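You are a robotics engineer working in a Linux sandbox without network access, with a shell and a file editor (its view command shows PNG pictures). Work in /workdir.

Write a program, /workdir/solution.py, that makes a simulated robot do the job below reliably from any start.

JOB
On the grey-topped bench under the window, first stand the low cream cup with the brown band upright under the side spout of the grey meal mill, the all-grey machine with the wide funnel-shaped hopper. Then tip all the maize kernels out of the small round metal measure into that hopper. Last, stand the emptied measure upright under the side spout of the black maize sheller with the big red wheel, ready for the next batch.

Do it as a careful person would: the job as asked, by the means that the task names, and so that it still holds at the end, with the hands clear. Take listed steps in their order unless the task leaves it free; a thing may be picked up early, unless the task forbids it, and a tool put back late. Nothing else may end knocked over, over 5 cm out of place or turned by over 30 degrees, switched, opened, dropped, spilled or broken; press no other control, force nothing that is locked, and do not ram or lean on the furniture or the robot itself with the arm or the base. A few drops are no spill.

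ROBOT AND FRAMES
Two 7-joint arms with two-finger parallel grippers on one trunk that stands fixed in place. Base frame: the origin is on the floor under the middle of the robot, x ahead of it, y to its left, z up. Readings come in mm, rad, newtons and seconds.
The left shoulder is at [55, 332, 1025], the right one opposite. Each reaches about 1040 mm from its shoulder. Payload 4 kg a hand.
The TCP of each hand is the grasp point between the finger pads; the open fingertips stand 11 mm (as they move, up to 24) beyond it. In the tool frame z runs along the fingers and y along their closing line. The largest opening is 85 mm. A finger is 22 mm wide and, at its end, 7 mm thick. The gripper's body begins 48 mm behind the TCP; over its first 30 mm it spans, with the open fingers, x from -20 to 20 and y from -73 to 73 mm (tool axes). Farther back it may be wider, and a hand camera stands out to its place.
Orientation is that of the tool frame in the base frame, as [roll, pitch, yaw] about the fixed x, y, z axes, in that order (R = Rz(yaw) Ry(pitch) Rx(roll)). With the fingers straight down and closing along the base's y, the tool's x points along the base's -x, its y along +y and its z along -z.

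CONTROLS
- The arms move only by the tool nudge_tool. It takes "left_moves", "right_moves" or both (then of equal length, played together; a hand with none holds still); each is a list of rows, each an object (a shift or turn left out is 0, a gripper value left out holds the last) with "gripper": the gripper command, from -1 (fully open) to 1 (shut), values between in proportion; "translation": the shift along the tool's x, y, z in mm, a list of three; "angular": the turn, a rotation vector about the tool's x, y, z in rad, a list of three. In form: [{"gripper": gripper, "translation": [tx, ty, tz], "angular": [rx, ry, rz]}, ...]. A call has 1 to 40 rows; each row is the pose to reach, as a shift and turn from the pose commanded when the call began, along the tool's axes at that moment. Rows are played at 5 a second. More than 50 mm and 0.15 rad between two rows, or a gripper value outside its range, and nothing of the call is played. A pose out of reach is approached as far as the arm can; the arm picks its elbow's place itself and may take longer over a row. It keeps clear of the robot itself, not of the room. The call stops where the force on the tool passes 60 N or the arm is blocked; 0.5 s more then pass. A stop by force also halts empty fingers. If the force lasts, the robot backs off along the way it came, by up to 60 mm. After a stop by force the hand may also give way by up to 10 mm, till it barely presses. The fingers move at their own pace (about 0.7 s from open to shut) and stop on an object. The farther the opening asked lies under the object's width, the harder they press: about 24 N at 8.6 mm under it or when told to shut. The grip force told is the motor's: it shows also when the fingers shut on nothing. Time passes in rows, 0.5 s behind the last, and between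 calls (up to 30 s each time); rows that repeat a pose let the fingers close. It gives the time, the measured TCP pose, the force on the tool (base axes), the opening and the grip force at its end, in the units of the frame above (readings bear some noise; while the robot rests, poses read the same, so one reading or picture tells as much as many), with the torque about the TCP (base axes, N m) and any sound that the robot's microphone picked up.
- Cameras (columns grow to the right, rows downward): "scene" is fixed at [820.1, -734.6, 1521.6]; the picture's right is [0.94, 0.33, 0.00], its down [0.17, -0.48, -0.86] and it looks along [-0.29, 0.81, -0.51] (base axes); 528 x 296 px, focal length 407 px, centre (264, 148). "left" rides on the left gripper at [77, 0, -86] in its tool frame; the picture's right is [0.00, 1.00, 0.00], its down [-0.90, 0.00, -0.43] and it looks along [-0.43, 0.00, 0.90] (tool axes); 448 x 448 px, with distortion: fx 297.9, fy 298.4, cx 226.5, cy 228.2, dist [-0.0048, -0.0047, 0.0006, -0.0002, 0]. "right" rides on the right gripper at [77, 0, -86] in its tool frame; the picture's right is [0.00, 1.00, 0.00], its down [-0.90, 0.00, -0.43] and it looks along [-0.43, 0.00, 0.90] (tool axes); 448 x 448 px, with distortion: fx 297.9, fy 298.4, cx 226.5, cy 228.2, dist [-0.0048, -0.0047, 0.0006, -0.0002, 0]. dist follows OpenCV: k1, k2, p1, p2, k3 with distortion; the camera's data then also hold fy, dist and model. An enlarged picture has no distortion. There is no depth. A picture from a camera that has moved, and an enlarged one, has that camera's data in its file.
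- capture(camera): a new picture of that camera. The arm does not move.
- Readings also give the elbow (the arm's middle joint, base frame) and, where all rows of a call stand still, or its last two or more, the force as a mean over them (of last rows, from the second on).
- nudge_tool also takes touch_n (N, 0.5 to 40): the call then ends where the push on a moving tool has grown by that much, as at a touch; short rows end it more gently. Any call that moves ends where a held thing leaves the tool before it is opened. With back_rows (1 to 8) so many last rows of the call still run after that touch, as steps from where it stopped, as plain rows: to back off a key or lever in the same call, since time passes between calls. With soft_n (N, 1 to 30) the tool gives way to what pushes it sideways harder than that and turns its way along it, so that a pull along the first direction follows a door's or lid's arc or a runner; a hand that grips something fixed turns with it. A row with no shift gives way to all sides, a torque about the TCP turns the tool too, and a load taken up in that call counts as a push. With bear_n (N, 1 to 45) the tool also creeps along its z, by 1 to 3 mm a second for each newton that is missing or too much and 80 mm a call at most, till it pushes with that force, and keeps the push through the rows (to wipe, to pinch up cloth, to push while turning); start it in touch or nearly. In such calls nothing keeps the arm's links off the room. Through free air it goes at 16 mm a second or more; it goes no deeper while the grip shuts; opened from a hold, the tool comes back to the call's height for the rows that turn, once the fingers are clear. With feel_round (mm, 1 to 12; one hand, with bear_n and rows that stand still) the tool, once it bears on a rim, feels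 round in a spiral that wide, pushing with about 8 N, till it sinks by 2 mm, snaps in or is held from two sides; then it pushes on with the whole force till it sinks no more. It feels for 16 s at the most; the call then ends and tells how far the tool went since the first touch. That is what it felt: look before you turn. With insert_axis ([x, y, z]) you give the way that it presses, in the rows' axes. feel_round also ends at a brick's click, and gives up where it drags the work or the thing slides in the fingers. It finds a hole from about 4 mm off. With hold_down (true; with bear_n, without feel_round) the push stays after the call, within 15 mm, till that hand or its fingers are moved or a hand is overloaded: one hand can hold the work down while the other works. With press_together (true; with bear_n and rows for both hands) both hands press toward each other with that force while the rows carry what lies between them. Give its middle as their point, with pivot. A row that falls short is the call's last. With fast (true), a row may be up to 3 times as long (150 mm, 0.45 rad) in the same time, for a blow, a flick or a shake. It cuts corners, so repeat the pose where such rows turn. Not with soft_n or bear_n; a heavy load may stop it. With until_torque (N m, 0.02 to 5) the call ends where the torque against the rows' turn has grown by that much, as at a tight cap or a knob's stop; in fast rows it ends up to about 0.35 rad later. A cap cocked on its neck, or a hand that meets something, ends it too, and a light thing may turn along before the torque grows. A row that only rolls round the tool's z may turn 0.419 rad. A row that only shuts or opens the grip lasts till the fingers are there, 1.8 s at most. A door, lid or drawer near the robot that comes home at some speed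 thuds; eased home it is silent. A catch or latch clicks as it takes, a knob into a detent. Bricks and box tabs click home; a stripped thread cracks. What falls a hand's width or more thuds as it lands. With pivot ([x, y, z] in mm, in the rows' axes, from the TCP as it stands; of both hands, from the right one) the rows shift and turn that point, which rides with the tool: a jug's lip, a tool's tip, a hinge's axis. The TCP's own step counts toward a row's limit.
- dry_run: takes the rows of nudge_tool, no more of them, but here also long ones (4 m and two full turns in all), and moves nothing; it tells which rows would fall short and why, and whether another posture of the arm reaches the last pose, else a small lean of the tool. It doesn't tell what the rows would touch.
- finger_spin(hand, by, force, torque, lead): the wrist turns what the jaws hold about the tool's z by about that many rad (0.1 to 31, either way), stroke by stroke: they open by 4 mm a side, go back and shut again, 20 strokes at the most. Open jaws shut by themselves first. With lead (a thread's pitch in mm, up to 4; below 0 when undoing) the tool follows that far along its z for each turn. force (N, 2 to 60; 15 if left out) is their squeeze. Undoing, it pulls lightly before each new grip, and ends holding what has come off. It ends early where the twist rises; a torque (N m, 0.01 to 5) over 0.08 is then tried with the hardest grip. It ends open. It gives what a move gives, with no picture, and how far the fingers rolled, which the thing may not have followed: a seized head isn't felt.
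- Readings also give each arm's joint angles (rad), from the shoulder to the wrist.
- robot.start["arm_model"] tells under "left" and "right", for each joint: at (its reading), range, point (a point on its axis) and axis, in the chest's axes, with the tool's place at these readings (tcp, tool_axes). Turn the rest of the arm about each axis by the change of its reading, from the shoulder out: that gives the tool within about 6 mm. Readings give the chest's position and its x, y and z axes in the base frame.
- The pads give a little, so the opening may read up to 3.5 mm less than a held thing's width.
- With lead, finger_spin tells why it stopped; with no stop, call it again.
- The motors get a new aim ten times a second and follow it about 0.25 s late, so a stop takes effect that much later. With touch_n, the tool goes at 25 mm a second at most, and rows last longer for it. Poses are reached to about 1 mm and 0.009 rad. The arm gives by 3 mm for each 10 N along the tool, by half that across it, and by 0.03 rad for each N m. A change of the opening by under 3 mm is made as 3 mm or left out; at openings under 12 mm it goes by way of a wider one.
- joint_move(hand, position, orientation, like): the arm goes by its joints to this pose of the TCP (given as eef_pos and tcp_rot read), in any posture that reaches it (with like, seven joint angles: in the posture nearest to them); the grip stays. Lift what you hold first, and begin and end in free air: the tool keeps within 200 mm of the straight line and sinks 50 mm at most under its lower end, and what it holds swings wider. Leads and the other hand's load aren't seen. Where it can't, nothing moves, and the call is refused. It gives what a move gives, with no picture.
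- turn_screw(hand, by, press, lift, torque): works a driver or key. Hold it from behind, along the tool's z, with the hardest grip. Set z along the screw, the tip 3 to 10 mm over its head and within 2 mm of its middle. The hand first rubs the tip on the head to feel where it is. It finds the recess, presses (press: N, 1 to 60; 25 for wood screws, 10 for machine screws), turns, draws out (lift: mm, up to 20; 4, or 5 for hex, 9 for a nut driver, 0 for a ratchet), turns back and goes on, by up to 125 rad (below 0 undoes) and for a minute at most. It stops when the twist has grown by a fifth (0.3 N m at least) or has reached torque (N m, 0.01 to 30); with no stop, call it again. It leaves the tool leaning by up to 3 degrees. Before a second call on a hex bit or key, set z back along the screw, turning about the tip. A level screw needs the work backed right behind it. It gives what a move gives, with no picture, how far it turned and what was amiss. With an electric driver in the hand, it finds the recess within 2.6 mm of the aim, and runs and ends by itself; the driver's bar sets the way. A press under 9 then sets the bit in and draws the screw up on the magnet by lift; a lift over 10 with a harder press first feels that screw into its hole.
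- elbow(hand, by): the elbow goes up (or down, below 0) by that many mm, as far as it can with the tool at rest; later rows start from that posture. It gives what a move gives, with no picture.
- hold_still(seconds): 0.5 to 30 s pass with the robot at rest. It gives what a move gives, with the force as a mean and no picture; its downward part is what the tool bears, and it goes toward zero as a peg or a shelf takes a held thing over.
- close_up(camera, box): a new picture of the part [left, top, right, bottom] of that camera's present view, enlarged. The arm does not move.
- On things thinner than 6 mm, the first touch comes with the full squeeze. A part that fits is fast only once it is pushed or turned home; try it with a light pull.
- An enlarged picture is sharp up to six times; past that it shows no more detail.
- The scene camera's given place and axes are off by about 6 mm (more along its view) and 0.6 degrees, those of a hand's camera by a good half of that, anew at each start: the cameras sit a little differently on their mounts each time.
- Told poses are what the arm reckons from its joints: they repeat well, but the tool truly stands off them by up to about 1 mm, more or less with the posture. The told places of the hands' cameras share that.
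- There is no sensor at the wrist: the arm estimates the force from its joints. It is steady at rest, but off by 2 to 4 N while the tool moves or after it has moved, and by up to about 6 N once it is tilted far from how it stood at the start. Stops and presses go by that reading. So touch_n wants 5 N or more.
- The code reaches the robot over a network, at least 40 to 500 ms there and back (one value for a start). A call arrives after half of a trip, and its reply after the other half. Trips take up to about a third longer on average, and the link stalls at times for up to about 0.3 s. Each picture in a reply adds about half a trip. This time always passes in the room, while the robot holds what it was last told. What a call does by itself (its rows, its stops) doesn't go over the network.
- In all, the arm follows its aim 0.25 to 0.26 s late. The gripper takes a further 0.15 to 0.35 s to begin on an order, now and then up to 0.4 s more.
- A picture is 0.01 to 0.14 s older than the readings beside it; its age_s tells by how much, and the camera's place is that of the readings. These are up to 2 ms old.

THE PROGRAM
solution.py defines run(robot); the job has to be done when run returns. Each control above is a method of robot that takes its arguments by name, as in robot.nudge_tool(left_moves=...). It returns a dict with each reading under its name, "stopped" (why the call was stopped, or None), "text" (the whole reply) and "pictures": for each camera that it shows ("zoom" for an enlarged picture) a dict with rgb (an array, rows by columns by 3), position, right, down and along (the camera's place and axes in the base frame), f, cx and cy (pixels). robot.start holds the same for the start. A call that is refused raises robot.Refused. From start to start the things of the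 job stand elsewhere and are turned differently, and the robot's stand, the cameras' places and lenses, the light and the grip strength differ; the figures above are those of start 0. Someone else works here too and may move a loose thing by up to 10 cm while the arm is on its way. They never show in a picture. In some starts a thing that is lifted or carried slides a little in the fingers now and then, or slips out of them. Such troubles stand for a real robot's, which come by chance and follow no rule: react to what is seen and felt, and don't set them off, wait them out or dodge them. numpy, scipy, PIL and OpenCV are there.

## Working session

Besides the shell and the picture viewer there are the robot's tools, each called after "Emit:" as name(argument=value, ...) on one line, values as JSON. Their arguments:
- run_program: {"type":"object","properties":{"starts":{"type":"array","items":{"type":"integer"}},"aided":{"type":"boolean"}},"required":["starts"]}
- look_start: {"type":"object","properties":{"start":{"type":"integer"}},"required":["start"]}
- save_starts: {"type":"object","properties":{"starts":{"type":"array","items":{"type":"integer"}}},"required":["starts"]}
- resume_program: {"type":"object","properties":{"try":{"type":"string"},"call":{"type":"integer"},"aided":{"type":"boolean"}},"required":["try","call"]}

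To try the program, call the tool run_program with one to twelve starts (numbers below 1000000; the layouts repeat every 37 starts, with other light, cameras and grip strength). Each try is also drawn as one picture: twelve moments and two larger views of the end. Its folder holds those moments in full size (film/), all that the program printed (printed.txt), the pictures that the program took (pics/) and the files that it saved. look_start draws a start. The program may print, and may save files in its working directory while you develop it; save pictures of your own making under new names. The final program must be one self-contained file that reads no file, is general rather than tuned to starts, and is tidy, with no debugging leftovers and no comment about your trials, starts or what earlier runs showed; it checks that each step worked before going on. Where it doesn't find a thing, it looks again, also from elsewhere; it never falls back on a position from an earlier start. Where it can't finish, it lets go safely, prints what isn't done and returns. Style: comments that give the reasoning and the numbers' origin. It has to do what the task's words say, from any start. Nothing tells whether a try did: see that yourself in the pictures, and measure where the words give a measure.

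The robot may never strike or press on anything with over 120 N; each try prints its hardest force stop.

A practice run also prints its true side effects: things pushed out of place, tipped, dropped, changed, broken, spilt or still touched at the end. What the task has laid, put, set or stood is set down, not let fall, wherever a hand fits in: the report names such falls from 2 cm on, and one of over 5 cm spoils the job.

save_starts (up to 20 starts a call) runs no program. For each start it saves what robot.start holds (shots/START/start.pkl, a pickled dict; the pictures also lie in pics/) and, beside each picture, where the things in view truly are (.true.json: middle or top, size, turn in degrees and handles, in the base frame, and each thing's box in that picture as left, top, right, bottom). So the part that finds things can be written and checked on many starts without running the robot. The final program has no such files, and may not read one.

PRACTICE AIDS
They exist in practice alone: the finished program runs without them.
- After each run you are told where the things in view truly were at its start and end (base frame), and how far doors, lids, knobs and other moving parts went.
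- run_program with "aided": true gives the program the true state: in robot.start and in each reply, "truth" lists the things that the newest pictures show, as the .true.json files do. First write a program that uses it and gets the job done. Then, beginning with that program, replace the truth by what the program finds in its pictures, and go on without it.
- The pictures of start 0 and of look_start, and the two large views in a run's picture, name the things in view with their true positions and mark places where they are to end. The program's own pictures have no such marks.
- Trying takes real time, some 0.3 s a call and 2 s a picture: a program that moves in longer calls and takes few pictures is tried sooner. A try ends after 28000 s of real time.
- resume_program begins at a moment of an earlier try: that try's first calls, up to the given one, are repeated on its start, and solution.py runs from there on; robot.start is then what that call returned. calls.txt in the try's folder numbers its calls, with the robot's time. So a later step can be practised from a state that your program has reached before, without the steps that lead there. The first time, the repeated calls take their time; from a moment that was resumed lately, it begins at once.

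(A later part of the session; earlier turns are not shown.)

View /workdir/dev/m.png

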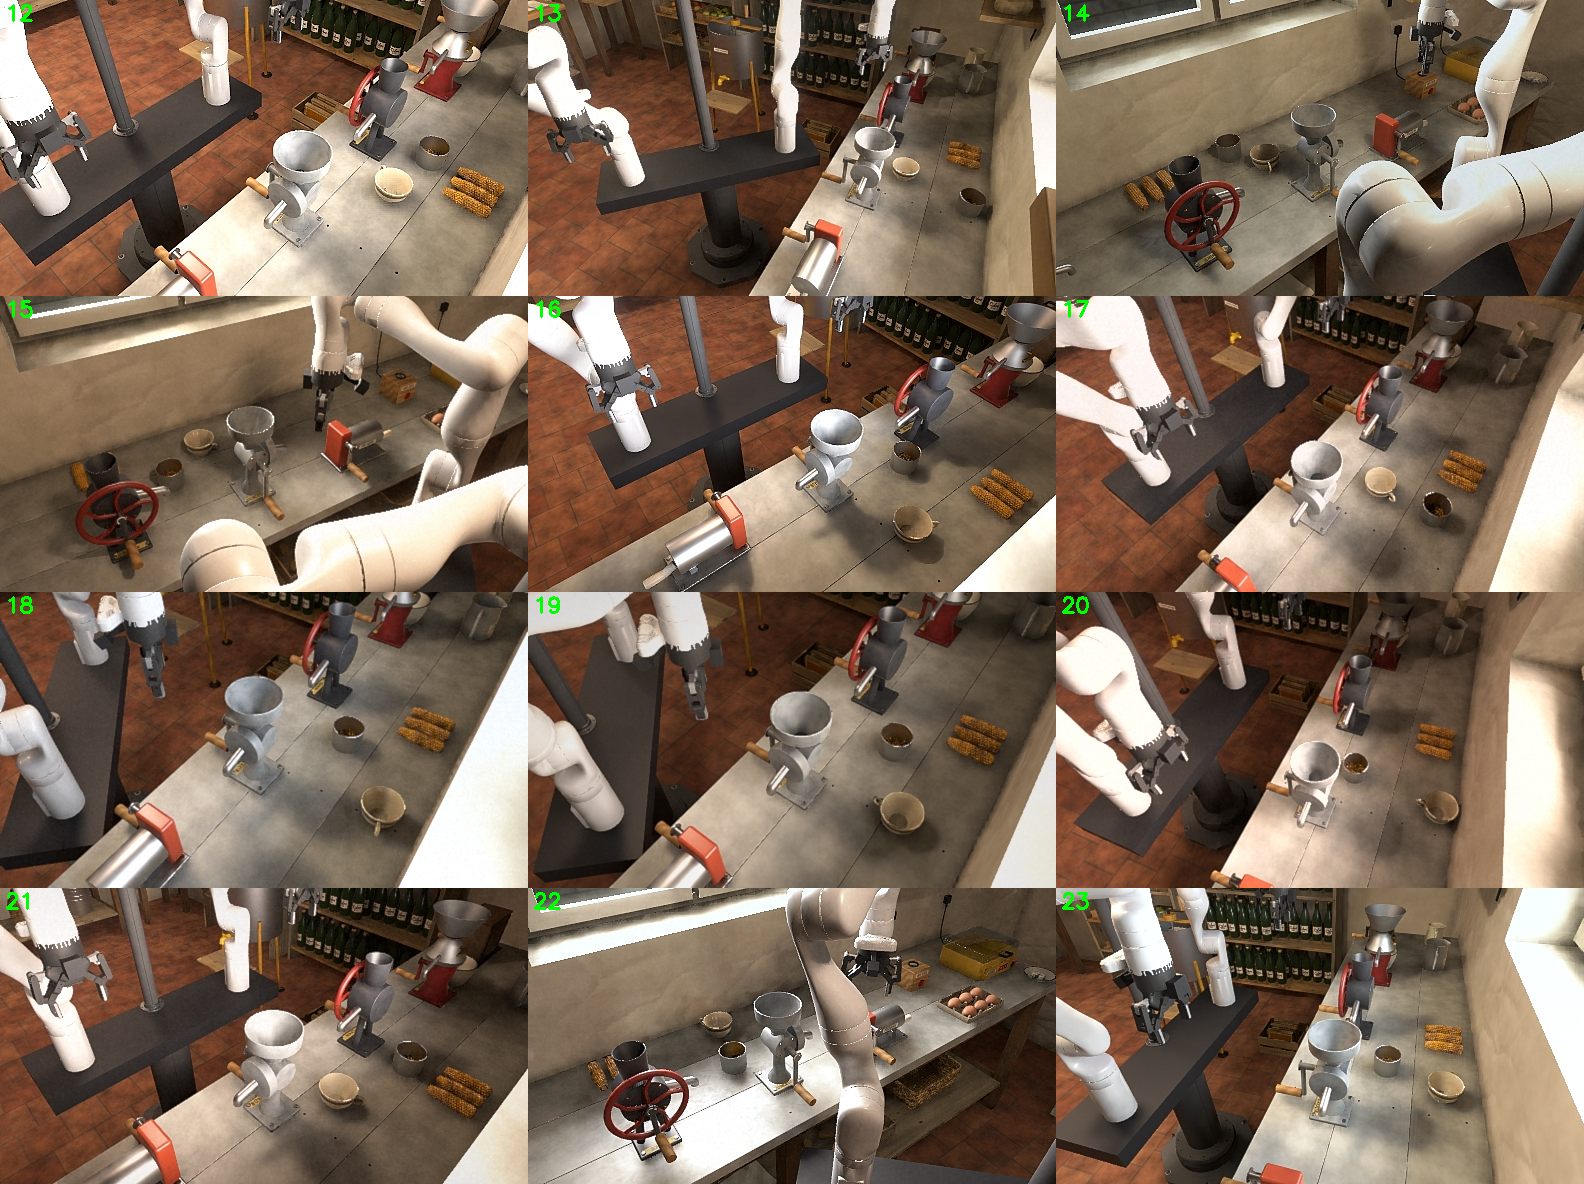

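View /workdir/dev/m2.png

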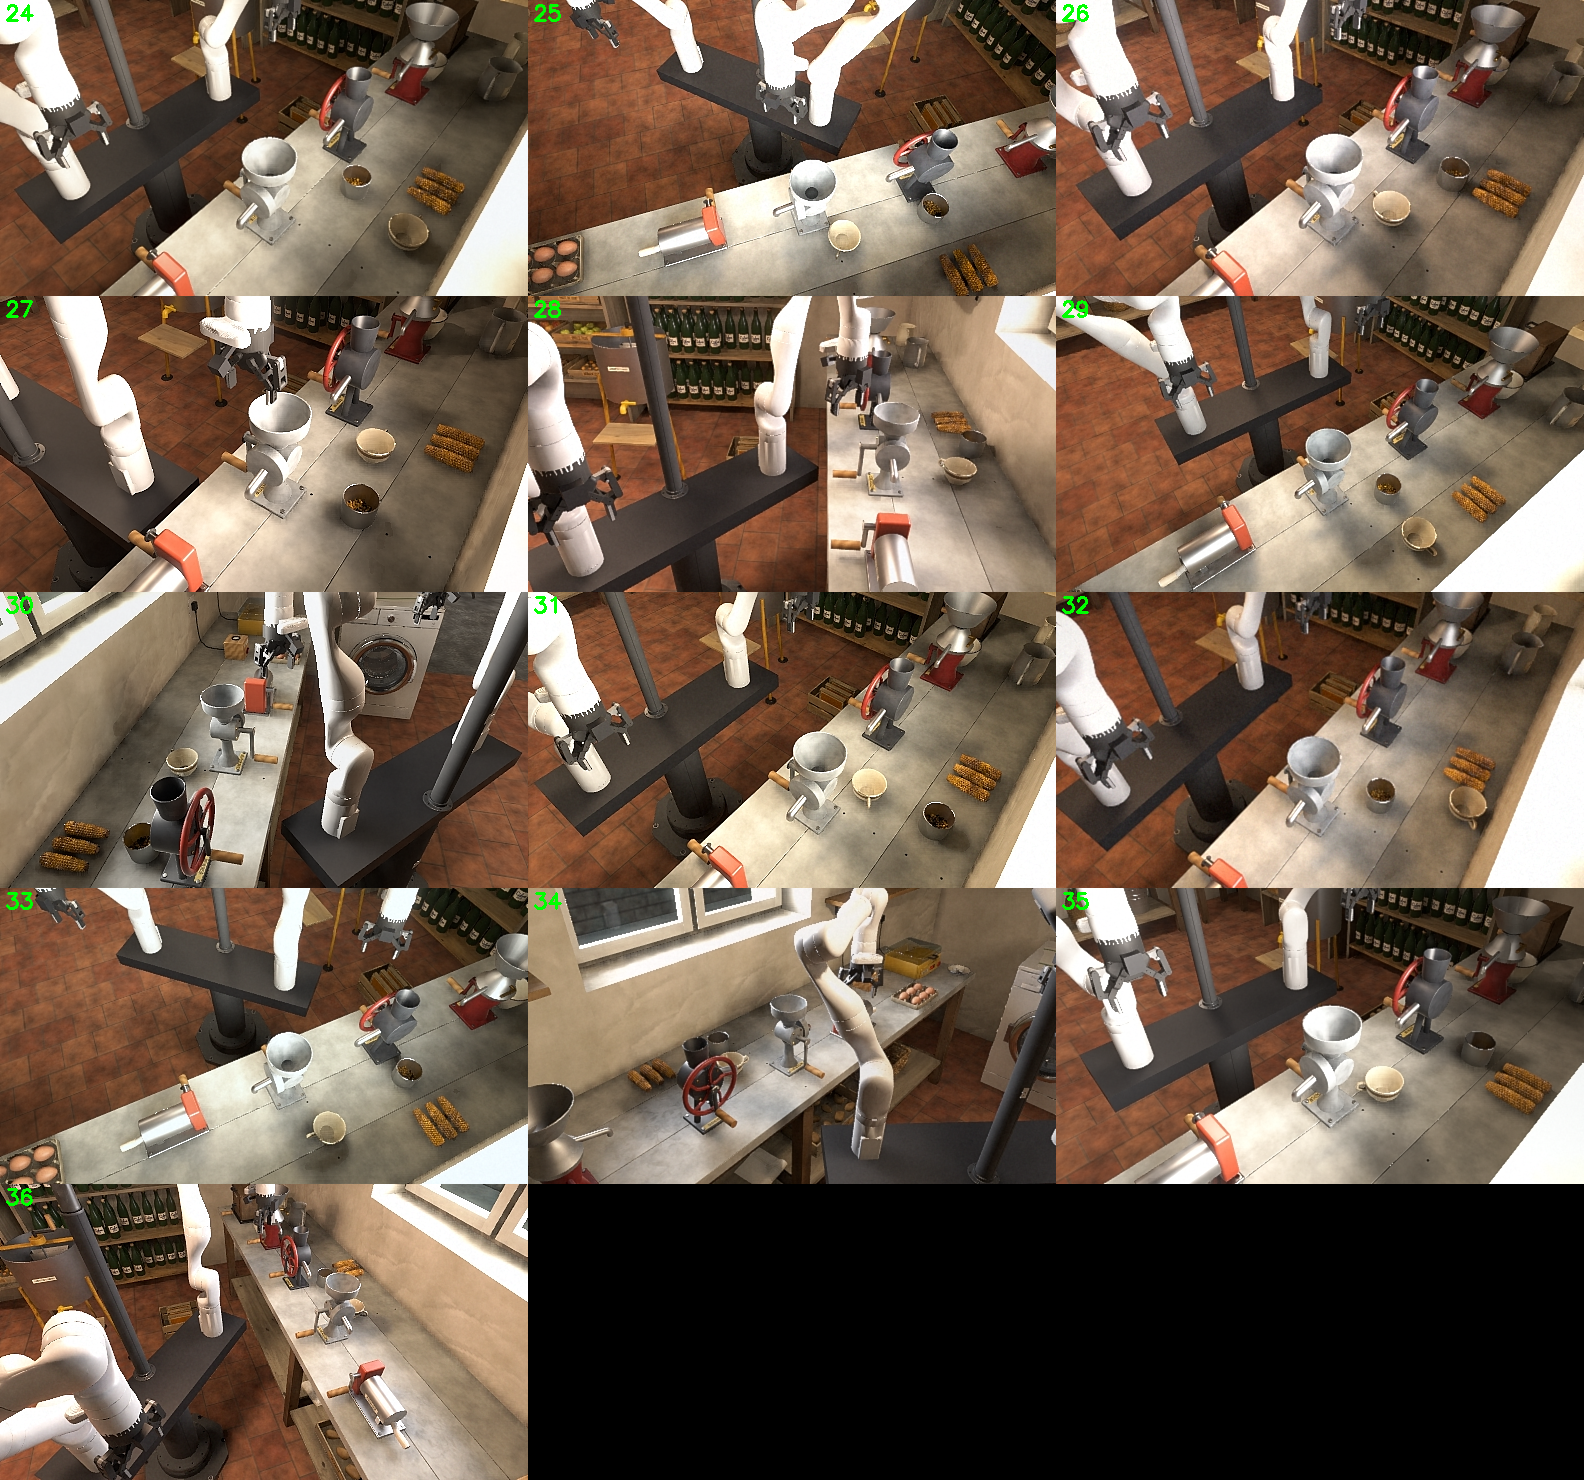

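```bash
cd /workdir; cat > dev/common.py <<'E'
import json,pickle
import numpy as np
def truth(s):
    T={}
    for c in ['left','right','scene']:
        for t in json.load(open(f'/workdir/shots/{s}/pics/000_{c}.true.json'))['things']:
            T.setdefault(t['name'],t)
    return T
def start(s): return pickle.load(open(f'/workdir/shots/{s}/start.pkl','rb'))
def bench(s):
    T=truth(s); h=T['meal mill hopper']; a=np.radians(h['yaw']+90)
    R=np.array([[np.cos(a),-np.sin(a),0],[np.sin(a),np.cos(a),0],[0,0,1]])
    return np.array([h['centre'][0],h['centre'][1],0.]),R,a
E
cd dev; python3 - <<'E'
from common import *
names=set()
for s in range(37):
    T=truth(s);o,R,a=bench(s);st=start(s)
    b=lambda p:np.round(R.T@(np.array(p)-o)).astype(int)[:2]
    names|=set(T)
    print(s,int(np.degrees(a)),'cup',b(T['cider cup']['centre']),int((T['cider cup']['yaw']-np.degrees(a)+180)%360-180),'meas',b(T['maize measure']['centre']),'Lsh',b([55,332,0]),'Rsh',b([55,-332,0]), st['left_eef_pos'],st['right_eef_pos'], np.round(st['left_joint angles'],1))
print(names)
for s in range(37):
    T=truth(s);o,R,a=bench(s)
    for n,t in T.items():
        if n in names:
            names.discard(n); print(n,np.round(R.T@(np.array(t.get('centre',t.get('top')))-o)),t.get('size'))
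E
cat > /workdir/solution.py <<'E'
import numpy as np
def run(robot):
    T={t['name']:t for t in robot.start['truth']}
    p=robot.start['pictures']['scene']
    def px(P):
        d=np.array(P)-p['position']; return p['cx']+p['f']*(d@p['right'])/(d@p['along']),p['cy']+p['f']*(d@p['down'])/(d@p['along'])
    for n,w,dz in [('cider cup',30,0),('maize measure',30,0),('meal mill hopper',75,-90),('sheller crank',65,0)]:
        u,v=px(np.array(T[n]['centre'])+[0,0,dz])
        r=robot.close_up(camera='scene',box=[int(max(0,u-w)),int(max(0,v-w)),int(min(528,u+w)),int(min(296,v+w))])
        print(r['text']); print({k:(v.shape if k=='rgb' else v) for k,v in r['pictures']['zoom'].items()})
E
```

```text
0 0 cup [263 139] -67 meas [ 89 284] Lsh [-595  182] Rsh [-595 -482] [373.4, 335.1, 1129.6] [373.7, -335.2, 1129.4] [-1.1  0.6 -1.9  1.6  0.6  1.8  2.4]
1 0 cup [206 135] 76 meas [ 76 245] Lsh [-595  182] Rsh [-595 -482] [373.6, 335.4, 1129.1] [373.3, -335.3, 1129.1] [ 1.4  0.3  1.9  1.6 -0.3  1.6 -2.7]
2 0 cup [ 56 147] 141 meas [267 141] Lsh [-595  482] Rsh [-595 -182] [373.5, 335.4, 1129.6] [373.6, -335.4, 1129.2] [-1.9 -0.3 -1.4  1.6 -0.3  1.6 -2.6]
3 -45 cup [349  87] 36 meas [112 227] Lsh [-846  124] Rsh [-377 -346] [373.5, 335.7, 1129.5] [373.6, -335.4, 1129.4] [-1.2  0.5 -1.8  1.6  0.5  1.7  2.5]
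4 -45 cup [359  47] 50 meas [102 215] Lsh [-846  124] Rsh [-377 -346] [373.6, 335.4, 1129.5] [373.1, -335.1, 1129.4] [ 1.9 -0.6  1.2  1.6  0.6  1.8  2.4]
5 0 cup [226 185] 169 meas [ 57 218] Lsh [-695  382] Rsh [-695 -282] [373.2, 335.2, 1129.3] [373.9, -335.4, 1129.0] [ 2.  -0.7  1.1  1.6  0.6  1.8  2.3]
6 -45 cup [283  78] 21 meas [129 224] Lsh [-846  124] Rsh [-377 -346] [373.7, 336.0, 1129.5] [374.5, -335.5, 1129.5] [ 1.9 -0.5  1.2  1.6  0.5  1.7  2.5]
7 0 cup [150 197] -107 meas [139 389] Lsh [-595  282] Rsh [-595 -382] [373.7, 335.4, 1129.1] [373.8, -335.5, 1129.6] [ 1.9 -0.5  1.2  1.6  0.5  1.7  2.5]
8 0 cup [ 94 240] 144 meas [255 186] Lsh [-645  332] Rsh [-645 -332] [373.3, 335.0, 1129.4] [373.8, -335.2, 1129.1] [ 1.9 -0.6  1.2  1.6  0.5  1.8  2.4]
9 0 cup [113 110] -40 meas [317 138] Lsh [-595  382] Rsh [-595 -282] [374.0, 335.4, 1129.4] [373.2, -335.6, 1129.3] [-1.1  0.6 -1.9  1.6  0.6  1.8  2.4]
10 0 cup [298  98] -170 meas [135 156] Lsh [-595  482] Rsh [-595 -182] [373.5, 335.8, 1129.2] [373.3, -335.3, 1129.1] [-1.2  0.5 -1.8  1.6  0.5  1.7  2.6]
11 -45 cup [260 105] -177 meas [209 245] Lsh [-846  124] Rsh [-377 -346] [374.1, 335.3, 1129.5] [373.5, -336.2, 1128.9] [-1.9 -0.3 -1.5  1.6 -0.2  1.6 -2.7]
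12 0 cup [127 256] 143 meas [162 437] Lsh [-595  282] Rsh [-595 -382] [374.6, 335.6, 1129.6] [373.5, -335.3, 1129.1] [-1.9 -0.3 -1.4  1.6 -0.3  1.6 -2.7]
13 45 cup [108 185] 87 meas [349 103] Lsh [-426  196] Rsh [-896 -274] [164.0, 655.8, 1129.6] [373.4, -335.0, 1129.3] [-1.7  0.1 -0.5  1.5  0.   1.6 -1.9]
14 -45 cup [180  57] 158 meas [317 118] Lsh [-846  223] Rsh [-376 -246] [374.0, 335.5, 1129.3] [163.3, -655.4, 1129.0] [-1.9 -0.2 -1.5  1.6 -0.2  1.6 -2.7]
15 -45 cup [241  57] -141 meas [150 205] Lsh [-846  124] Rsh [-377 -346] [373.7, 335.7, 1129.6] [373.9, -335.1, 1129.4] [-1.9 -0.4 -1.3  1.6 -0.4  1.7 -2.6]
16 0 cup [238 101] 57 meas [ 59 255] Lsh [-595  282] Rsh [-595 -382] [374.4, 335.4, 1130.1] [373.3, -335.4, 1129.1] [-1.9 -0.3 -1.4  1.6 -0.3  1.6 -2.7]
17 0 cup [122 179] -25 meas [290 192] Lsh [-595  482] Rsh [-595 -182] [373.3, 335.7, 1129.2] [373.4, -335.1, 1128.9] [ 2.  -0.7  1.1  1.6  0.6  1.8  2.3]
18 -45 cup [322  50] -74 meas [141 228] Lsh [-846  124] Rsh [-377 -346] [373.7, 335.7, 1129.5] [373.6, -335.4, 1129.3] [ 1.9 -0.6  1.2  1.6  0.5  1.8  2.4]
19 -45 cup [237  54] 177 meas [137 240] Lsh [-846  124] Rsh [-377 -346] [373.6, 334.7, 1129.3] [373.5, -336.1, 1128.8] [ 1.9 -0.5  1.2  1.6  0.5  1.7  2.5]
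20 0 cup [348 121] -180 meas [ 74 167] Lsh [-595  482] Rsh [-595 -182] [374.0, 334.9, 1129.9] [373.6, -335.3, 1129.7] [-1.9 -0.3 -1.4  1.6 -0.3  1.6 -2.6]
21 0 cup [109 146] 18 meas [159 388] Lsh [-595  382] Rsh [-595 -282] [373.2, 336.1, 1129.0] [374.0, -335.5, 1129.3] [-1.9 -0.3 -1.4  1.6 -0.3  1.6 -2.6]
22 45 cup [325  50] 34 meas [127  86] Lsh [-377   46] Rsh [-846 -424] [373.6, 335.1, 1129.4] [373.3, -335.5, 1129.4] [ 1.6 -0.3  1.3  1.6  0.3  1.6  2.9]
23 0 cup [306 142] 70 meas [128 202] Lsh [-645  532] Rsh [-645 -132] [373.4, 335.6, 1129.2] [373.5, -335.2, 1129.4] [-1.9 -0.4 -1.4  1.6 -0.4  1.6 -2.6]
24 0 cup [313 203] 83 meas [119 252] Lsh [-595  382] Rsh [-595 -282] [373.9, 335.8, 1129.3] [374.1, -335.7, 1128.7] [ 2.  -0.7  1.1  1.6  0.6  1.8  2.3]
25 45 cup [118  67] -40 meas [107 386] Lsh [-426  196] Rsh [-896 -274] [374.5, 335.6, 1129.7] [373.3, -335.6, 1129.0] [ 1.8 -0.5  1.2  1.6  0.4  1.7  2.6]
26 0 cup [ 96 121] 167 meas [174 347] Lsh [-595  382] Rsh [-595 -282] [373.2, 335.4, 1129.4] [373.6, -335.5, 1129.5] [ 1.9 -0.5  1.2  1.6  0.5  1.7  2.5]
27 270 cup [137 268] 87 meas [189  56] Lsh [-1032  -145] Rsh [-368 -145] [373.6, 335.6, 1129.2] [163.6, -655.4, 1129.4] [ 1.9 -0.6  1.1  1.6  0.6  1.8  2.4]
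28 45 cup [233  58] 136 meas [332 213] Lsh [-376  146] Rsh [-846 -324] [373.5, 335.2, 1129.2] [373.6, -335.5, 1129.4] [ 1.6 -0.3  1.3  1.6  0.2  1.6  2.9]
29 0 cup [294 127] -2 meas [111 166] Lsh [-645  432] Rsh [-645 -232] [373.6, 335.4, 1129.6] [373.6, -335.6, 1129.2] [-1.9 -0.3 -1.4  1.6 -0.3  1.6 -2.6]
30 45 cup [144  57] -38 meas [127 371] Lsh [-376  146] Rsh [-846 -324] [373.2, 336.3, 1128.9] [373.2, -335.2, 1129.4] [ 1.6 -0.3  1.3  1.6  0.3  1.6  2.9]
31 0 cup [ 89 139] -58 meas [286 167] Lsh [-645  332] Rsh [-645 -332] [373.4, 335.3, 1129.3] [373.1, -335.4, 1128.9] [ 1.9 -0.5  1.2  1.6  0.5  1.7  2.5]
32 0 cup [354 241] -50 meas [131 138] Lsh [-595  382] Rsh [-595 -282] [373.6, 335.8, 1129.3] [373.9, -336.0, 1128.9] [ 1.8 -0.5  1.2  1.6  0.5  1.7  2.6]
33 45 cup [183  43] -97 meas [132 391] Lsh [-477  246] Rsh [-946 -223] [163.6, 655.6, 1129.5] [373.2, -335.6, 1129.2] [-1.7  0.1 -0.4  1.5  0.   1.6 -1.9]
34 45 cup [122 166] -105 meas [261 127] Lsh [-426   95] Rsh [-896 -374] [374.1, 335.4, 1129.4] [373.4, -335.1, 1129.4] [ 1.8 -0.5  1.2  1.6  0.4  1.7  2.6]
35 0 cup [ 60 117] -129 meas [164 436] Lsh [-595  382] Rsh [-595 -282] [373.5, 335.7, 1129.3] [373.2, -335.4, 1129.1] [-1.1  0.6 -1.9  1.6  0.6  1.8  2.4]
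36 45 cup [150  71] -54 meas [135 334] Lsh [-477  246] Rsh [-946 -223] [163.4, 655.6, 1129.6] [373.5, -335.1, 1129.4] [-1.7  0.1 -0.4  1.5  0.   1.6 -1.9]
{'egg', 'sausage filler crank', 'meal mill crank', 'sheller cup spot', 'cider cup', 'sheller crank', 'meal mill cup spot', 'meal mill hopper', 'maize measure'}
cider cup [263. 139. 829.] [125.0, 95.0, 59.0]
meal mill cup spot [   0. -118.  800.] [70.0, 70.0]
maize measure [ 89. 284. 835.] [84.0, 80.0, 70.0]
meal mill hopper [   0.    0. 1029.] [128.0, 128.0, 85.0]
sheller cup spot [  0. 250. 800.] [70.0, 70.0]
sheller crank [-62. 390. 945.] None
meal mill crank [-105.    0.  875.] None
sausage filler crank [-122. -300.  862.] None
egg [-122. -760.  824.] [43.0, 43.0, 57.0]
```

Emit:
run_program(starts=[0,4], aided=true)

```text
start 0: the program ran to its end; ended at 1 s after 4 calls; force stops 0; side effects: none; picture: runs/004_start0/film.png
truly, at the start (base frame, mm): cider cup middle [913.0, 289.0, 829.0], turned -67.0 degrees; meal mill cup spot top [650.0, 32.0, 800.0], turned -90.0 degrees; maize measure middle [739.0, 434.0, 835.0], turned 61.0 degrees; meal mill hopper middle [650.0, 150.0, 1029.0], turned -90.0 degrees; sheller cup spot top [650.0, 400.0, 800.0], turned -90.0 degrees; sheller crank middle [588.0, 540.0, 945.0], turned to -0.0 degrees (shut 0.0, open 360.0); meal mill crank middle [545.0, 150.0, 875.0], turned to 0.0 degrees (shut 0.0, open 360.0); sausage filler crank middle [528.0, -150.0, 862.0], turned to 0.0 degrees (shut 0.0, open 360.0); egg middle [528.0, -610.0, 824.0], turned -13.0 degrees
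truly, at the end (base frame, mm): cider cup middle [913.0, 289.0, 829.0], turned -67.0 degrees; meal mill cup spot top [650.0, 32.0, 800.0], turned -90.0 degrees; maize measure middle [739.0, 434.0, 835.0], turned 61.0 degrees; meal mill hopper middle [650.0, 150.0, 1029.0], turned -90.0 degrees; sheller cup spot top [650.0, 400.0, 800.0], turned -90.0 degrees; sheller crank middle [588.0, 540.0, 945.0], turned to -0.0 degrees (shut 0.0, open 360.0); meal mill crank middle [545.0, 150.0, 875.0], turned to 0.0 degrees (shut 0.0, open 360.0); sausage filler crank middle [528.0, -150.0, 862.0], turned to 0.0 degrees (shut 0.0, open 360.0); egg middle [528.0, -610.0, 824.0], turned -13.0 degrees
truly, parts that move: sheller crank turns from 0 (shut) to 360 (open) degrees: -0 at the start, -0 to -0 on the way, -0 at the end; meal mill crank turns from 0 (shut) to 360 (open) degrees: 0 at the start, 0 to 0 on the way, 0 at the end; sausage filler crank turns from 0 (shut) to 360 (open) degrees: 0 at the start, 0 to 0 on the way, 0 at the end
4.93 times; it has an f, cx and cy of its own
{'position': array([ 820.1, -734.6, 1521.6]), 'right': array([0.9429, 0.3332, 0.    ]), 'down': array([ 0.1714, -0.485 , -0.8576]), 'along': array([-0.2857,  0.8086, -0.5143]), 'f': 2006.0, 'cx': -476.0, 'cy': -44.4, 'age_s': 0.051, 'rgb': (296, 528, 3)}
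4.93 times; it has an f, cx and cy of its own
{'position': array([ 820.1, -734.6, 1521.6]), 'right': array([0.9429, 0.3332, 0.    ]), 'down': array([ 0.1714, -0.485 , -0.8576]), 'along': array([-0.2857,  0.8086, -0.5143]), 'f': 2006.0, 'cx': -209.6, 'cy': 138.1, 'age_s': 0.044, 'rgb': (296, 528, 3)}
1.97 times; it has an f, cx and cy of its own
{'position': array([ 820.1, -734.6, 1521.6]), 'right': array([0.9429, 0.3332, 0.    ]), 'down': array([ 0.1714, -0.485 , -0.8576]), 'along': array([-0.2857,  0.8086, -0.5143]), 'f': 802.4, 'cx': 163.4, 'cy': 118.4, 'age_s': 0.037, 'rgb': (296, 528, 3)}
2.28 times; it has an f, cx and cy of its own
{'position': array([ 820.1, -734.6, 1521.6]), 'right': array([0.9429, 0.3332, 0.    ]), 'down': array([ 0.1714, -0.485 , -0.8576]), 'along': array([-0.2857,  0.8086, -0.5143]), 'f': 925.9, 'cx': 127.4, 'cy': 257.3, 'age_s': 0.039, 'rgb': (296, 528, 3)}

start 4: the program crashed; ended at 0 s after 3 calls; force stops 0; side effects: none; picture: runs/004_start4/film.png
truly, at the start (base frame, mm): cider cup middle [853.0, -574.0, 829.0], turned 5.0 degrees; meal mill cup spot top [482.0, -437.0, 800.0], turned -135.0 degrees; maize measure middle [790.0, -274.0, 835.0], turned -28.0 degrees; meal mill hopper middle [566.0, -354.0, 1029.0], turned -135.0 degrees; sheller cup spot top [742.0, -177.0, 800.0], turned -135.0 degrees; meal mill crank middle [491.0, -279.0, 875.0], turned to 0.0 degrees (shut 0.0, open 360.0); sausage filler crank middle [267.0, -479.0, 862.0], turned to 0.0 degrees (shut 0.0, open 360.0)
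truly, at the end (base frame, mm): cider cup middle [853.0, -574.0, 829.0], turned 5.0 degrees; meal mill cup spot top [482.0, -437.0, 800.0], turned -135.0 degrees; maize measure middle [790.0, -274.0, 835.0], turned -28.0 degrees; meal mill hopper middle [566.0, -354.0, 1029.0], turned -135.0 degrees; sheller cup spot top [742.0, -177.0, 800.0], turned -135.0 degrees; meal mill crank middle [491.0, -279.0, 875.0], turned to 0.0 degrees (shut 0.0, open 360.0); sausage filler crank middle [267.0, -479.0, 862.0], turned to 0.0 degrees (shut 0.0, open 360.0)
truly, parts that move: meal mill crank turns from 0 (shut) to 360 (open) degrees: 0 at the start, 0 to 0 on the way, 0 at the end; sausage filler crank turns from 0 (shut) to 360 (open) degrees: 0 at the start, 0 to 0 on the way, 0 at the end
4.93 times; it has an f, cx and cy of its own
{'position': array([ 543.9,  529.8, 1735.2]), 'right': array([-1.    ,  0.0056,  0.    ]), 'down': array([ 0.0037,  0.6607, -0.7507]), 'along': array([-0.0042, -0.7507, -0.6607]), 'f': 2006.0, 'cx': 708.0, 'cy': 217.1, 'age_s': 0.096, 'rgb': (296, 528, 3)}
4.93 times; it has an f, cx and cy of its own
{'position': array([ 543.9,  529.8, 1735.2]), 'right': array([-1.    ,  0.0056,  0.    ]), 'down': array([ 0.0037,  0.6607, -0.7507]), 'along': array([-0.0042, -0.7507, -0.6607]), 'f': 2006.0, 'cx': 688.3, 'cy': -93.7, 'age_s': 0.074, 'rgb': (296, 528, 3)}
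1.97 times; it has an f, cx and cy of its own
{'position': array([ 543.9,  529.8, 1735.2]), 'right': array([-1.    ,  0.0056,  0.    ]), 'down': array([ 0.0037,  0.6607, -0.7507]), 'along': array([-0.0042, -0.7507, -0.6607]), 'f': 802.4, 'cx': 283.7, 'cy': 140.1, 'age_s': 0.061, 'rgb': (296, 528, 3)}
Traceback (most recent call last):
  File "solution.py", line 8, in run
    u,v=px(np.array(T[n]['centre'])+[0,0,dz])
                    ~^^^
KeyError: 'sheller crank'
```

```bash
cd /workdir; ls runs/004_start0 runs/004_start0/pics; python3 - <<'E'
import cv2,numpy as np,glob
f=sorted(glob.glob('runs/004_start0/pics/*zoom*.png'))+sorted(glob.glob('runs/004_start4/pics/*zoom*.png'))
print(f)
ims=[cv2.imread(x) for x in f]; ims+=[ims[0]*0]*2
cv2.imwrite('/workdir/dev/m.png',np.vstack([np.hstack(ims[i:i+3]) for i in range(0,9,3)]))
E
```

```text
runs/004_start0:
calls.txt
film
film.png
pics
printed.txt
solution.py

runs/004_start0/pics:
000_left.json
000_left.png
000_right.json
000_right.png
000_scene.json
000_scene.png
001_zoom.json
001_zoom.png
002_zoom.json
002_zoom.png
003_zoom.json
003_zoom.png
004_zoom.json
004_zoom.png
['runs/004_start0/pics/001_zoom.png', 'runs/004_start0/pics/002_zoom.png', 'runs/004_start0/pics/003_zoom.png', 'runs/004_start0/pics/004_zoom.png', 'runs/004_start4/pics/001_zoom.png', 'runs/004_start4/pics/002_zoom.png', 'runs/004_start4/pics/003_zoom.png']
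```

View /workdir/dev/m.png

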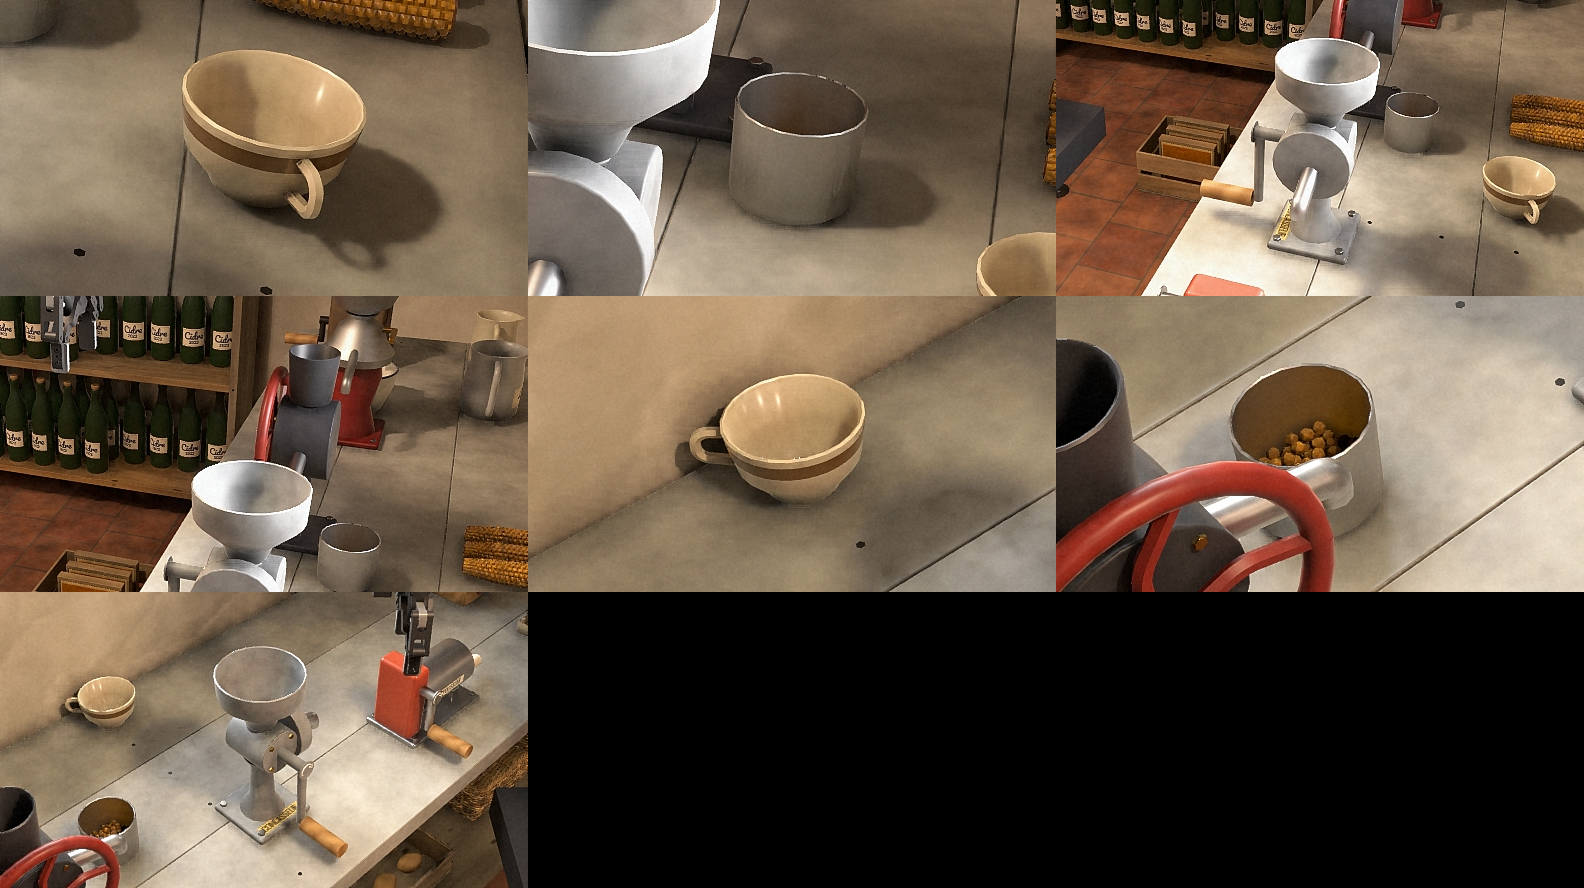

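```bash
cd /workdir; cat > dev/lib0.py <<'E'
import numpy as np, time, pickle
from scipy.spatial.transform import Rotation as Rot
CAM_P=np.array([77,0,-86.]); CAM_Z=np.array([-0.4305,0,0.9026])
def unit(v): v=np.array(v,float); return v/np.linalg.norm(v)
class Arm:
    def __init__(s,robot,hand):
        s.robot=robot; s.hand=hand; s.r=robot.start; s.log=[]
    def pose(s):
        return np.array(s.r[s.hand+'_eef_pos'],float),Rot.from_euler('xyz',s.r[s.hand+'_tcp_rot']).as_matrix()
    def q(s): return np.array(s.r[s.hand+'_joint angles'])
    def play(s,poses,grip=None,**kw):
        for i in range(0,len(poses),40):
            p0,R0=s.pose(); rows=[]
            for p,R in poses[i:i+40]:
                row={'translation':list(map(float,R0.T@(p-p0))),'angular':list(map(float,Rot.from_matrix(R0.T@R).as_rotvec()))}
                if grip is not None: row['gripper']=float(grip)
                rows.append(row)
            s.r=s.robot.nudge_tool(**{s.hand+'_moves':rows},**kw)
            s.log.append((poses[i:i+40],{k:v for k,v in s.r.items() if k!='pictures'}))
            if s.r['stopped']: print('STOPPED',s.r['stopped']); break
        return s.r
    def line(s,p,R,step=40,astep=0.12,**kw):
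        p0,R0=s.pose(); p=np.array(p,float); w=Rot.from_matrix(R0.T@R).as_rotvec()
        n=int(max(1,np.ceil(np.linalg.norm(p-p0)/step),np.ceil(np.linalg.norm(w)/astep)))
        return s.play([(p0+(p-p0)*k/n,R0@Rot.from_rotvec(w*k/n).as_matrix()) for k in range(1,n+1)],**kw)
    def grip(s,g,n=1):
        s.r=s.robot.nudge_tool(**{s.hand+'_moves':[{'gripper':float(g)}]*n}); return s.r
    def show(s,tag=''):
        h=s.hand;r=s.r
        print(tag,'t',r['time'],'p',r[h+'_eef_pos'],'q',r[h+'_joint angles'],'F',r[h+'_contact_force'],'T',r[h+'_torque'],'w',r[h+'_grip_width'],r[h+'_finger_force'],'elb',r[h+'_elbow'])
def toolR(az,lean):
    """fingers point toward azimuth az, lean from straight down; camera on the robot side/below"""
    return Rot.from_euler('z',az,degrees=True).as_matrix()@Rot.from_euler('y',-lean,degrees=True).as_matrix()@np.diag([-1,1,-1.])
E
cat dev/lib0.py > solution.py; cat >> solution.py <<'E'
def run(robot):
    a=Arm(robot,'left')
    t=time.time()
    a.line([450,335,1300],toolR(0,0)); a.show(); print(a.r['text']); print(a.r['pictures'].keys(),time.time()-t)
    a.line([680,335,1280],toolR(0,0)); a.show()
    robot.capture(camera='left')
    a.line([720,150,1200],toolR(0,0)); a.show()
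    robot.capture(camera='left')
    a.line([720,500,1200],toolR(0,0)); a.show()
    robot.capture(camera='left')
    a.line([450,400,1200],toolR(0,30)); a.show()
    a.line([450,400,1000],toolR(0,45)); a.show()
    robot.capture(camera='left')
    a.line([450,400,900],toolR(0,60)); a.show()
    robot.capture(camera='left')
    a.line([400,400,1100],toolR(0,45)); a.show()
    b=Arm(robot,'right')
    b.line([400,-150,1150],toolR(30,30)); b.show()
    b.line([430,0,950],toolR(20,55)); b.show()
    robot.capture(camera='right')
E
```

```text
(no output)
```

Emit:
run_program(starts=[0], aided=true)

```text
start 0: the program ran to its end; ended at 21 s after 16 calls; force stops 0; side effects: none; picture: runs/005_start0/film.png
truly, at the start (base frame, mm): cider cup middle [913.0, 289.0, 829.0], turned -67.0 degrees; meal mill cup spot top [650.0, 32.0, 800.0], turned -90.0 degrees; maize measure middle [739.0, 434.0, 835.0], turned 61.0 degrees; meal mill hopper middle [650.0, 150.0, 1029.0], turned -90.0 degrees; sheller cup spot top [650.0, 400.0, 800.0], turned -90.0 degrees; sheller crank middle [588.0, 540.0, 945.0], turned to -0.0 degrees (shut 0.0, open 360.0); meal mill crank middle [545.0, 150.0, 875.0], turned to 0.0 degrees (shut 0.0, open 360.0); sausage filler crank middle [528.0, -150.0, 862.0], turned to 0.0 degrees (shut 0.0, open 360.0); egg middle [528.0, -610.0, 824.0], turned -13.0 degrees
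truly, at the end (base frame, mm): cider cup middle [913.0, 289.0, 829.0], turned -67.0 degrees; meal mill cup spot top [650.0, 32.0, 800.0], turned -90.0 degrees; maize measure middle [739.0, 434.0, 835.0], turned 61.0 degrees; meal mill hopper middle [650.0, 150.0, 1029.0], turned -90.0 degrees; sheller cup spot top [650.0, 400.0, 800.0], turned -90.0 degrees; sausage filler crank middle [528.0, -150.0, 862.0], turned to 0.0 degrees (shut 0.0, open 360.0); meal mill crank middle [545.0, 150.0, 875.0], turned to 0.0 degrees (shut 0.0, open 360.0); sheller crank middle [588.0, 540.0, 945.0], turned to -0.0 degrees (shut 0.0, open 360.0)
truly, parts that move: sheller crank turns from 0 (shut) to 360 (open) degrees: -0 at the start, -0 to -0 on the way, -0 at the end; meal mill crank turns from 0 (shut) to 360 (open) degrees: 0 at the start, 0 to 0 on the way, 0 at the end; sausage filler crank turns from 0 (shut) to 360 (open) degrees: 0 at the start, 0 to 0 on the way, 0 at the end
, 0.0] w 85.2 0.1 elb [159.1, 368.9, 1431.9]
time: 3.4
left_eef_pos: [436.0, 334.8, 1268.9]
left_tcp_rot: [-3.14, 0.002, -3.142]
left_contact_force: [-0.7, -0.9, -1.0]
left_torque: [0.14, -0.14, 0.0]
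left_grip_width: 85.2
left_finger_force: 0.1
left_joint angles: [-0.316, 0.262, -0.49, 0.853, 0.136, 2.049, 3.044]
left_elbow: [159.1, 368.9, 1431.9]
left hand out of reach, approached as far as the arm can: row 5 (row 5: joint 6, 7 at its end (1 is at the shoulder); short by 34.0 mm and 0.0 rad)
right_eef_pos: [373.7, -335.1, 1129.4]
right_tcp_rot: [-3.141, 0.002, -3.14]
right_contact_force: [-0.2, 0.2, 0.3]
right_torque: [-0.11, -0.17, -0.04]
right_grip_width: 85.2
right_finger_force: 0.0
right_joint angles: [-1.915, -0.384, -1.332, 1.569, -0.375, 1.662, -2.574]
right_elbow: [105.0, -172.9, 1413.0]
left joints allow a turn about the tool's z of: [0.0, -6.283]
chest position: [0.2, -0.1, 1025.0]
chest axes: [[1.0, 0.0, 0.0], [0.0, 1.0, 0.0], [0.0, 0.0, 1.0]]
dict_keys([]) 5.2460267543792725
 t 4.2 p [447.2, 335.2, 1270.4] q [-0.264, 0.279, -0.415, 0.815, 0.119, 2.053, 3.061] F [-2.4, -0.6, -0.2] T [-0.04, -0.2, 0.12] w 85.2 0.2 elb [168.0, 365.0, 1430.1]
 t 5.7 p [515.8, 287.9, 1254.4] q [0.096, 0.426, 0.031, 0.627, -0.023, 2.056, 3.06] F [-0.9, -0.3, 0.6] T [-0.1, -0.02, -0.03] w 85.2 0.0 elb [233.9, 318.1, 1408.0]
 t 6.7 p [531.9, 306.2, 1248.3] q [-0.005, 0.466, -0.129, 0.586, 0.061, 2.051, 3.06] F [-0.8, -1.8, -0.4] T [0.31, -0.02, -0.02] w 85.2 0.1 elb [247.9, 337.1, 1400.9]
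 t 10.0 p [449.8, 400.0, 1199.7] q [-1.887, 0.405, -2.145, 1.623, 0.469, 1.229, 2.894] F [0.4, -2.0, 0.4] T [0.26, 0.26, 0.18] w 85.2 0.1 elb [-5.0, 478.1, 1413.9]
 t 12.2 p [450.2, 400.2, 1000.2] q [-2.011, 0.286, -1.826, 2.419, 1.213, 0.084, 2.246] F [0.6, -0.6, 0.9] T [-0.06, 0.02, 0.14] w 85.2 0.1 elb [-0.2, 426.0, 1430.1]
 t 14.0 p [451.1, 399.0, 976.2] q [-2.231, -0.264, -1.506, 2.532, 1.34, -0.733, 2.187] F [0.5, -1.0, 0.8] T [-0.01, 0.13, 0.08] w 85.2 0.0 elb [122.0, 232.1, 1429.0]
 t 15.9 p [399.3, 401.6, 1100.8] q [-1.682, -0.539, -0.552, 2.253, 2.054, -1.204, 1.497] F [1.4, -0.3, -1.4] T [0.06, 0.01, 0.02] w 85.2 0.1 elb [78.0, 111.9, 1384.0]
 t 17.9 p [399.8, -150.0, 1149.7] q [-1.155, -0.527, -0.869, 1.812, -0.785, 1.326, -2.278] F [-0.7, -0.4, -1.2] T [0.06, -0.1, 0.29] w 85.2 0.0 elb [-34.0, -136.0, 1386.1]
 t 21.0 p [430.5, 0.7, 950.3] q [-1.484, -1.805, -0.763, 2.344, -1.948, 1.679, -2.409] F [0.3, 1.2, -1.3] T [-0.34, -0.22, 0.32] w 85.2 0.1 elb [16.9, 76.2, 923.0]
```

```bash
cd /workdir; cat > dev/mont.py <<'E'
import cv2,numpy as np,glob,sys
def mont(files,cols=3,out='/workdir/dev/m.png',scale=1):
    ims=[cv2.imread(x) if isinstance(x,str) else x for x in files]
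    if scale!=1: ims=[cv2.resize(i,None,fx=scale,fy=scale,interpolation=cv2.INTER_AREA if scale<1 else cv2.INTER_CUBIC) for i in ims]
    h=max(i.shape[0] for i in ims); w=max(i.shape[1] for i in ims)
    rows=-(-len(ims)//cols); M=np.zeros((rows*h,cols*w,3),np.uint8)
    for k,i in enumerate(ims):
        if isinstance(files[k],str): cv2.putText(i,files[k].split('/')[-1][:-4],(3,14),0,0.5,(0,255,0),1)
        M[k//cols*h:k//cols*h+i.shape[0],k%cols*w:k%cols*w+i.shape[1]]=i
    cv2.imwrite(out,M)
if __name__=='__main__':
    mont(sys.argv[3:],int(sys.argv[1]),scale=float(sys.argv[2]))
E
cat runs/005_start0/calls.txt | cut -c1-200; python3 dev/mont.py 3 1 $(ls runs/005_start0/pics/*.png | grep -v 000_)
```

```text
1 3.4 s nudge_tool
2 4.2 s nudge_tool
3 4.3 s capture
4 5.7 s nudge_tool
5 5.8 s capture
6 6.7 s nudge_tool
7 6.8 s capture
8 10.0 s nudge_tool
9 12.2 s nudge_tool
10 12.3 s capture
11 14.0 s nudge_tool
12 14.1 s capture
13 15.9 s nudge_tool
14 17.9 s nudge_tool
15 21.0 s nudge_tool
16 21.1 s capture
```

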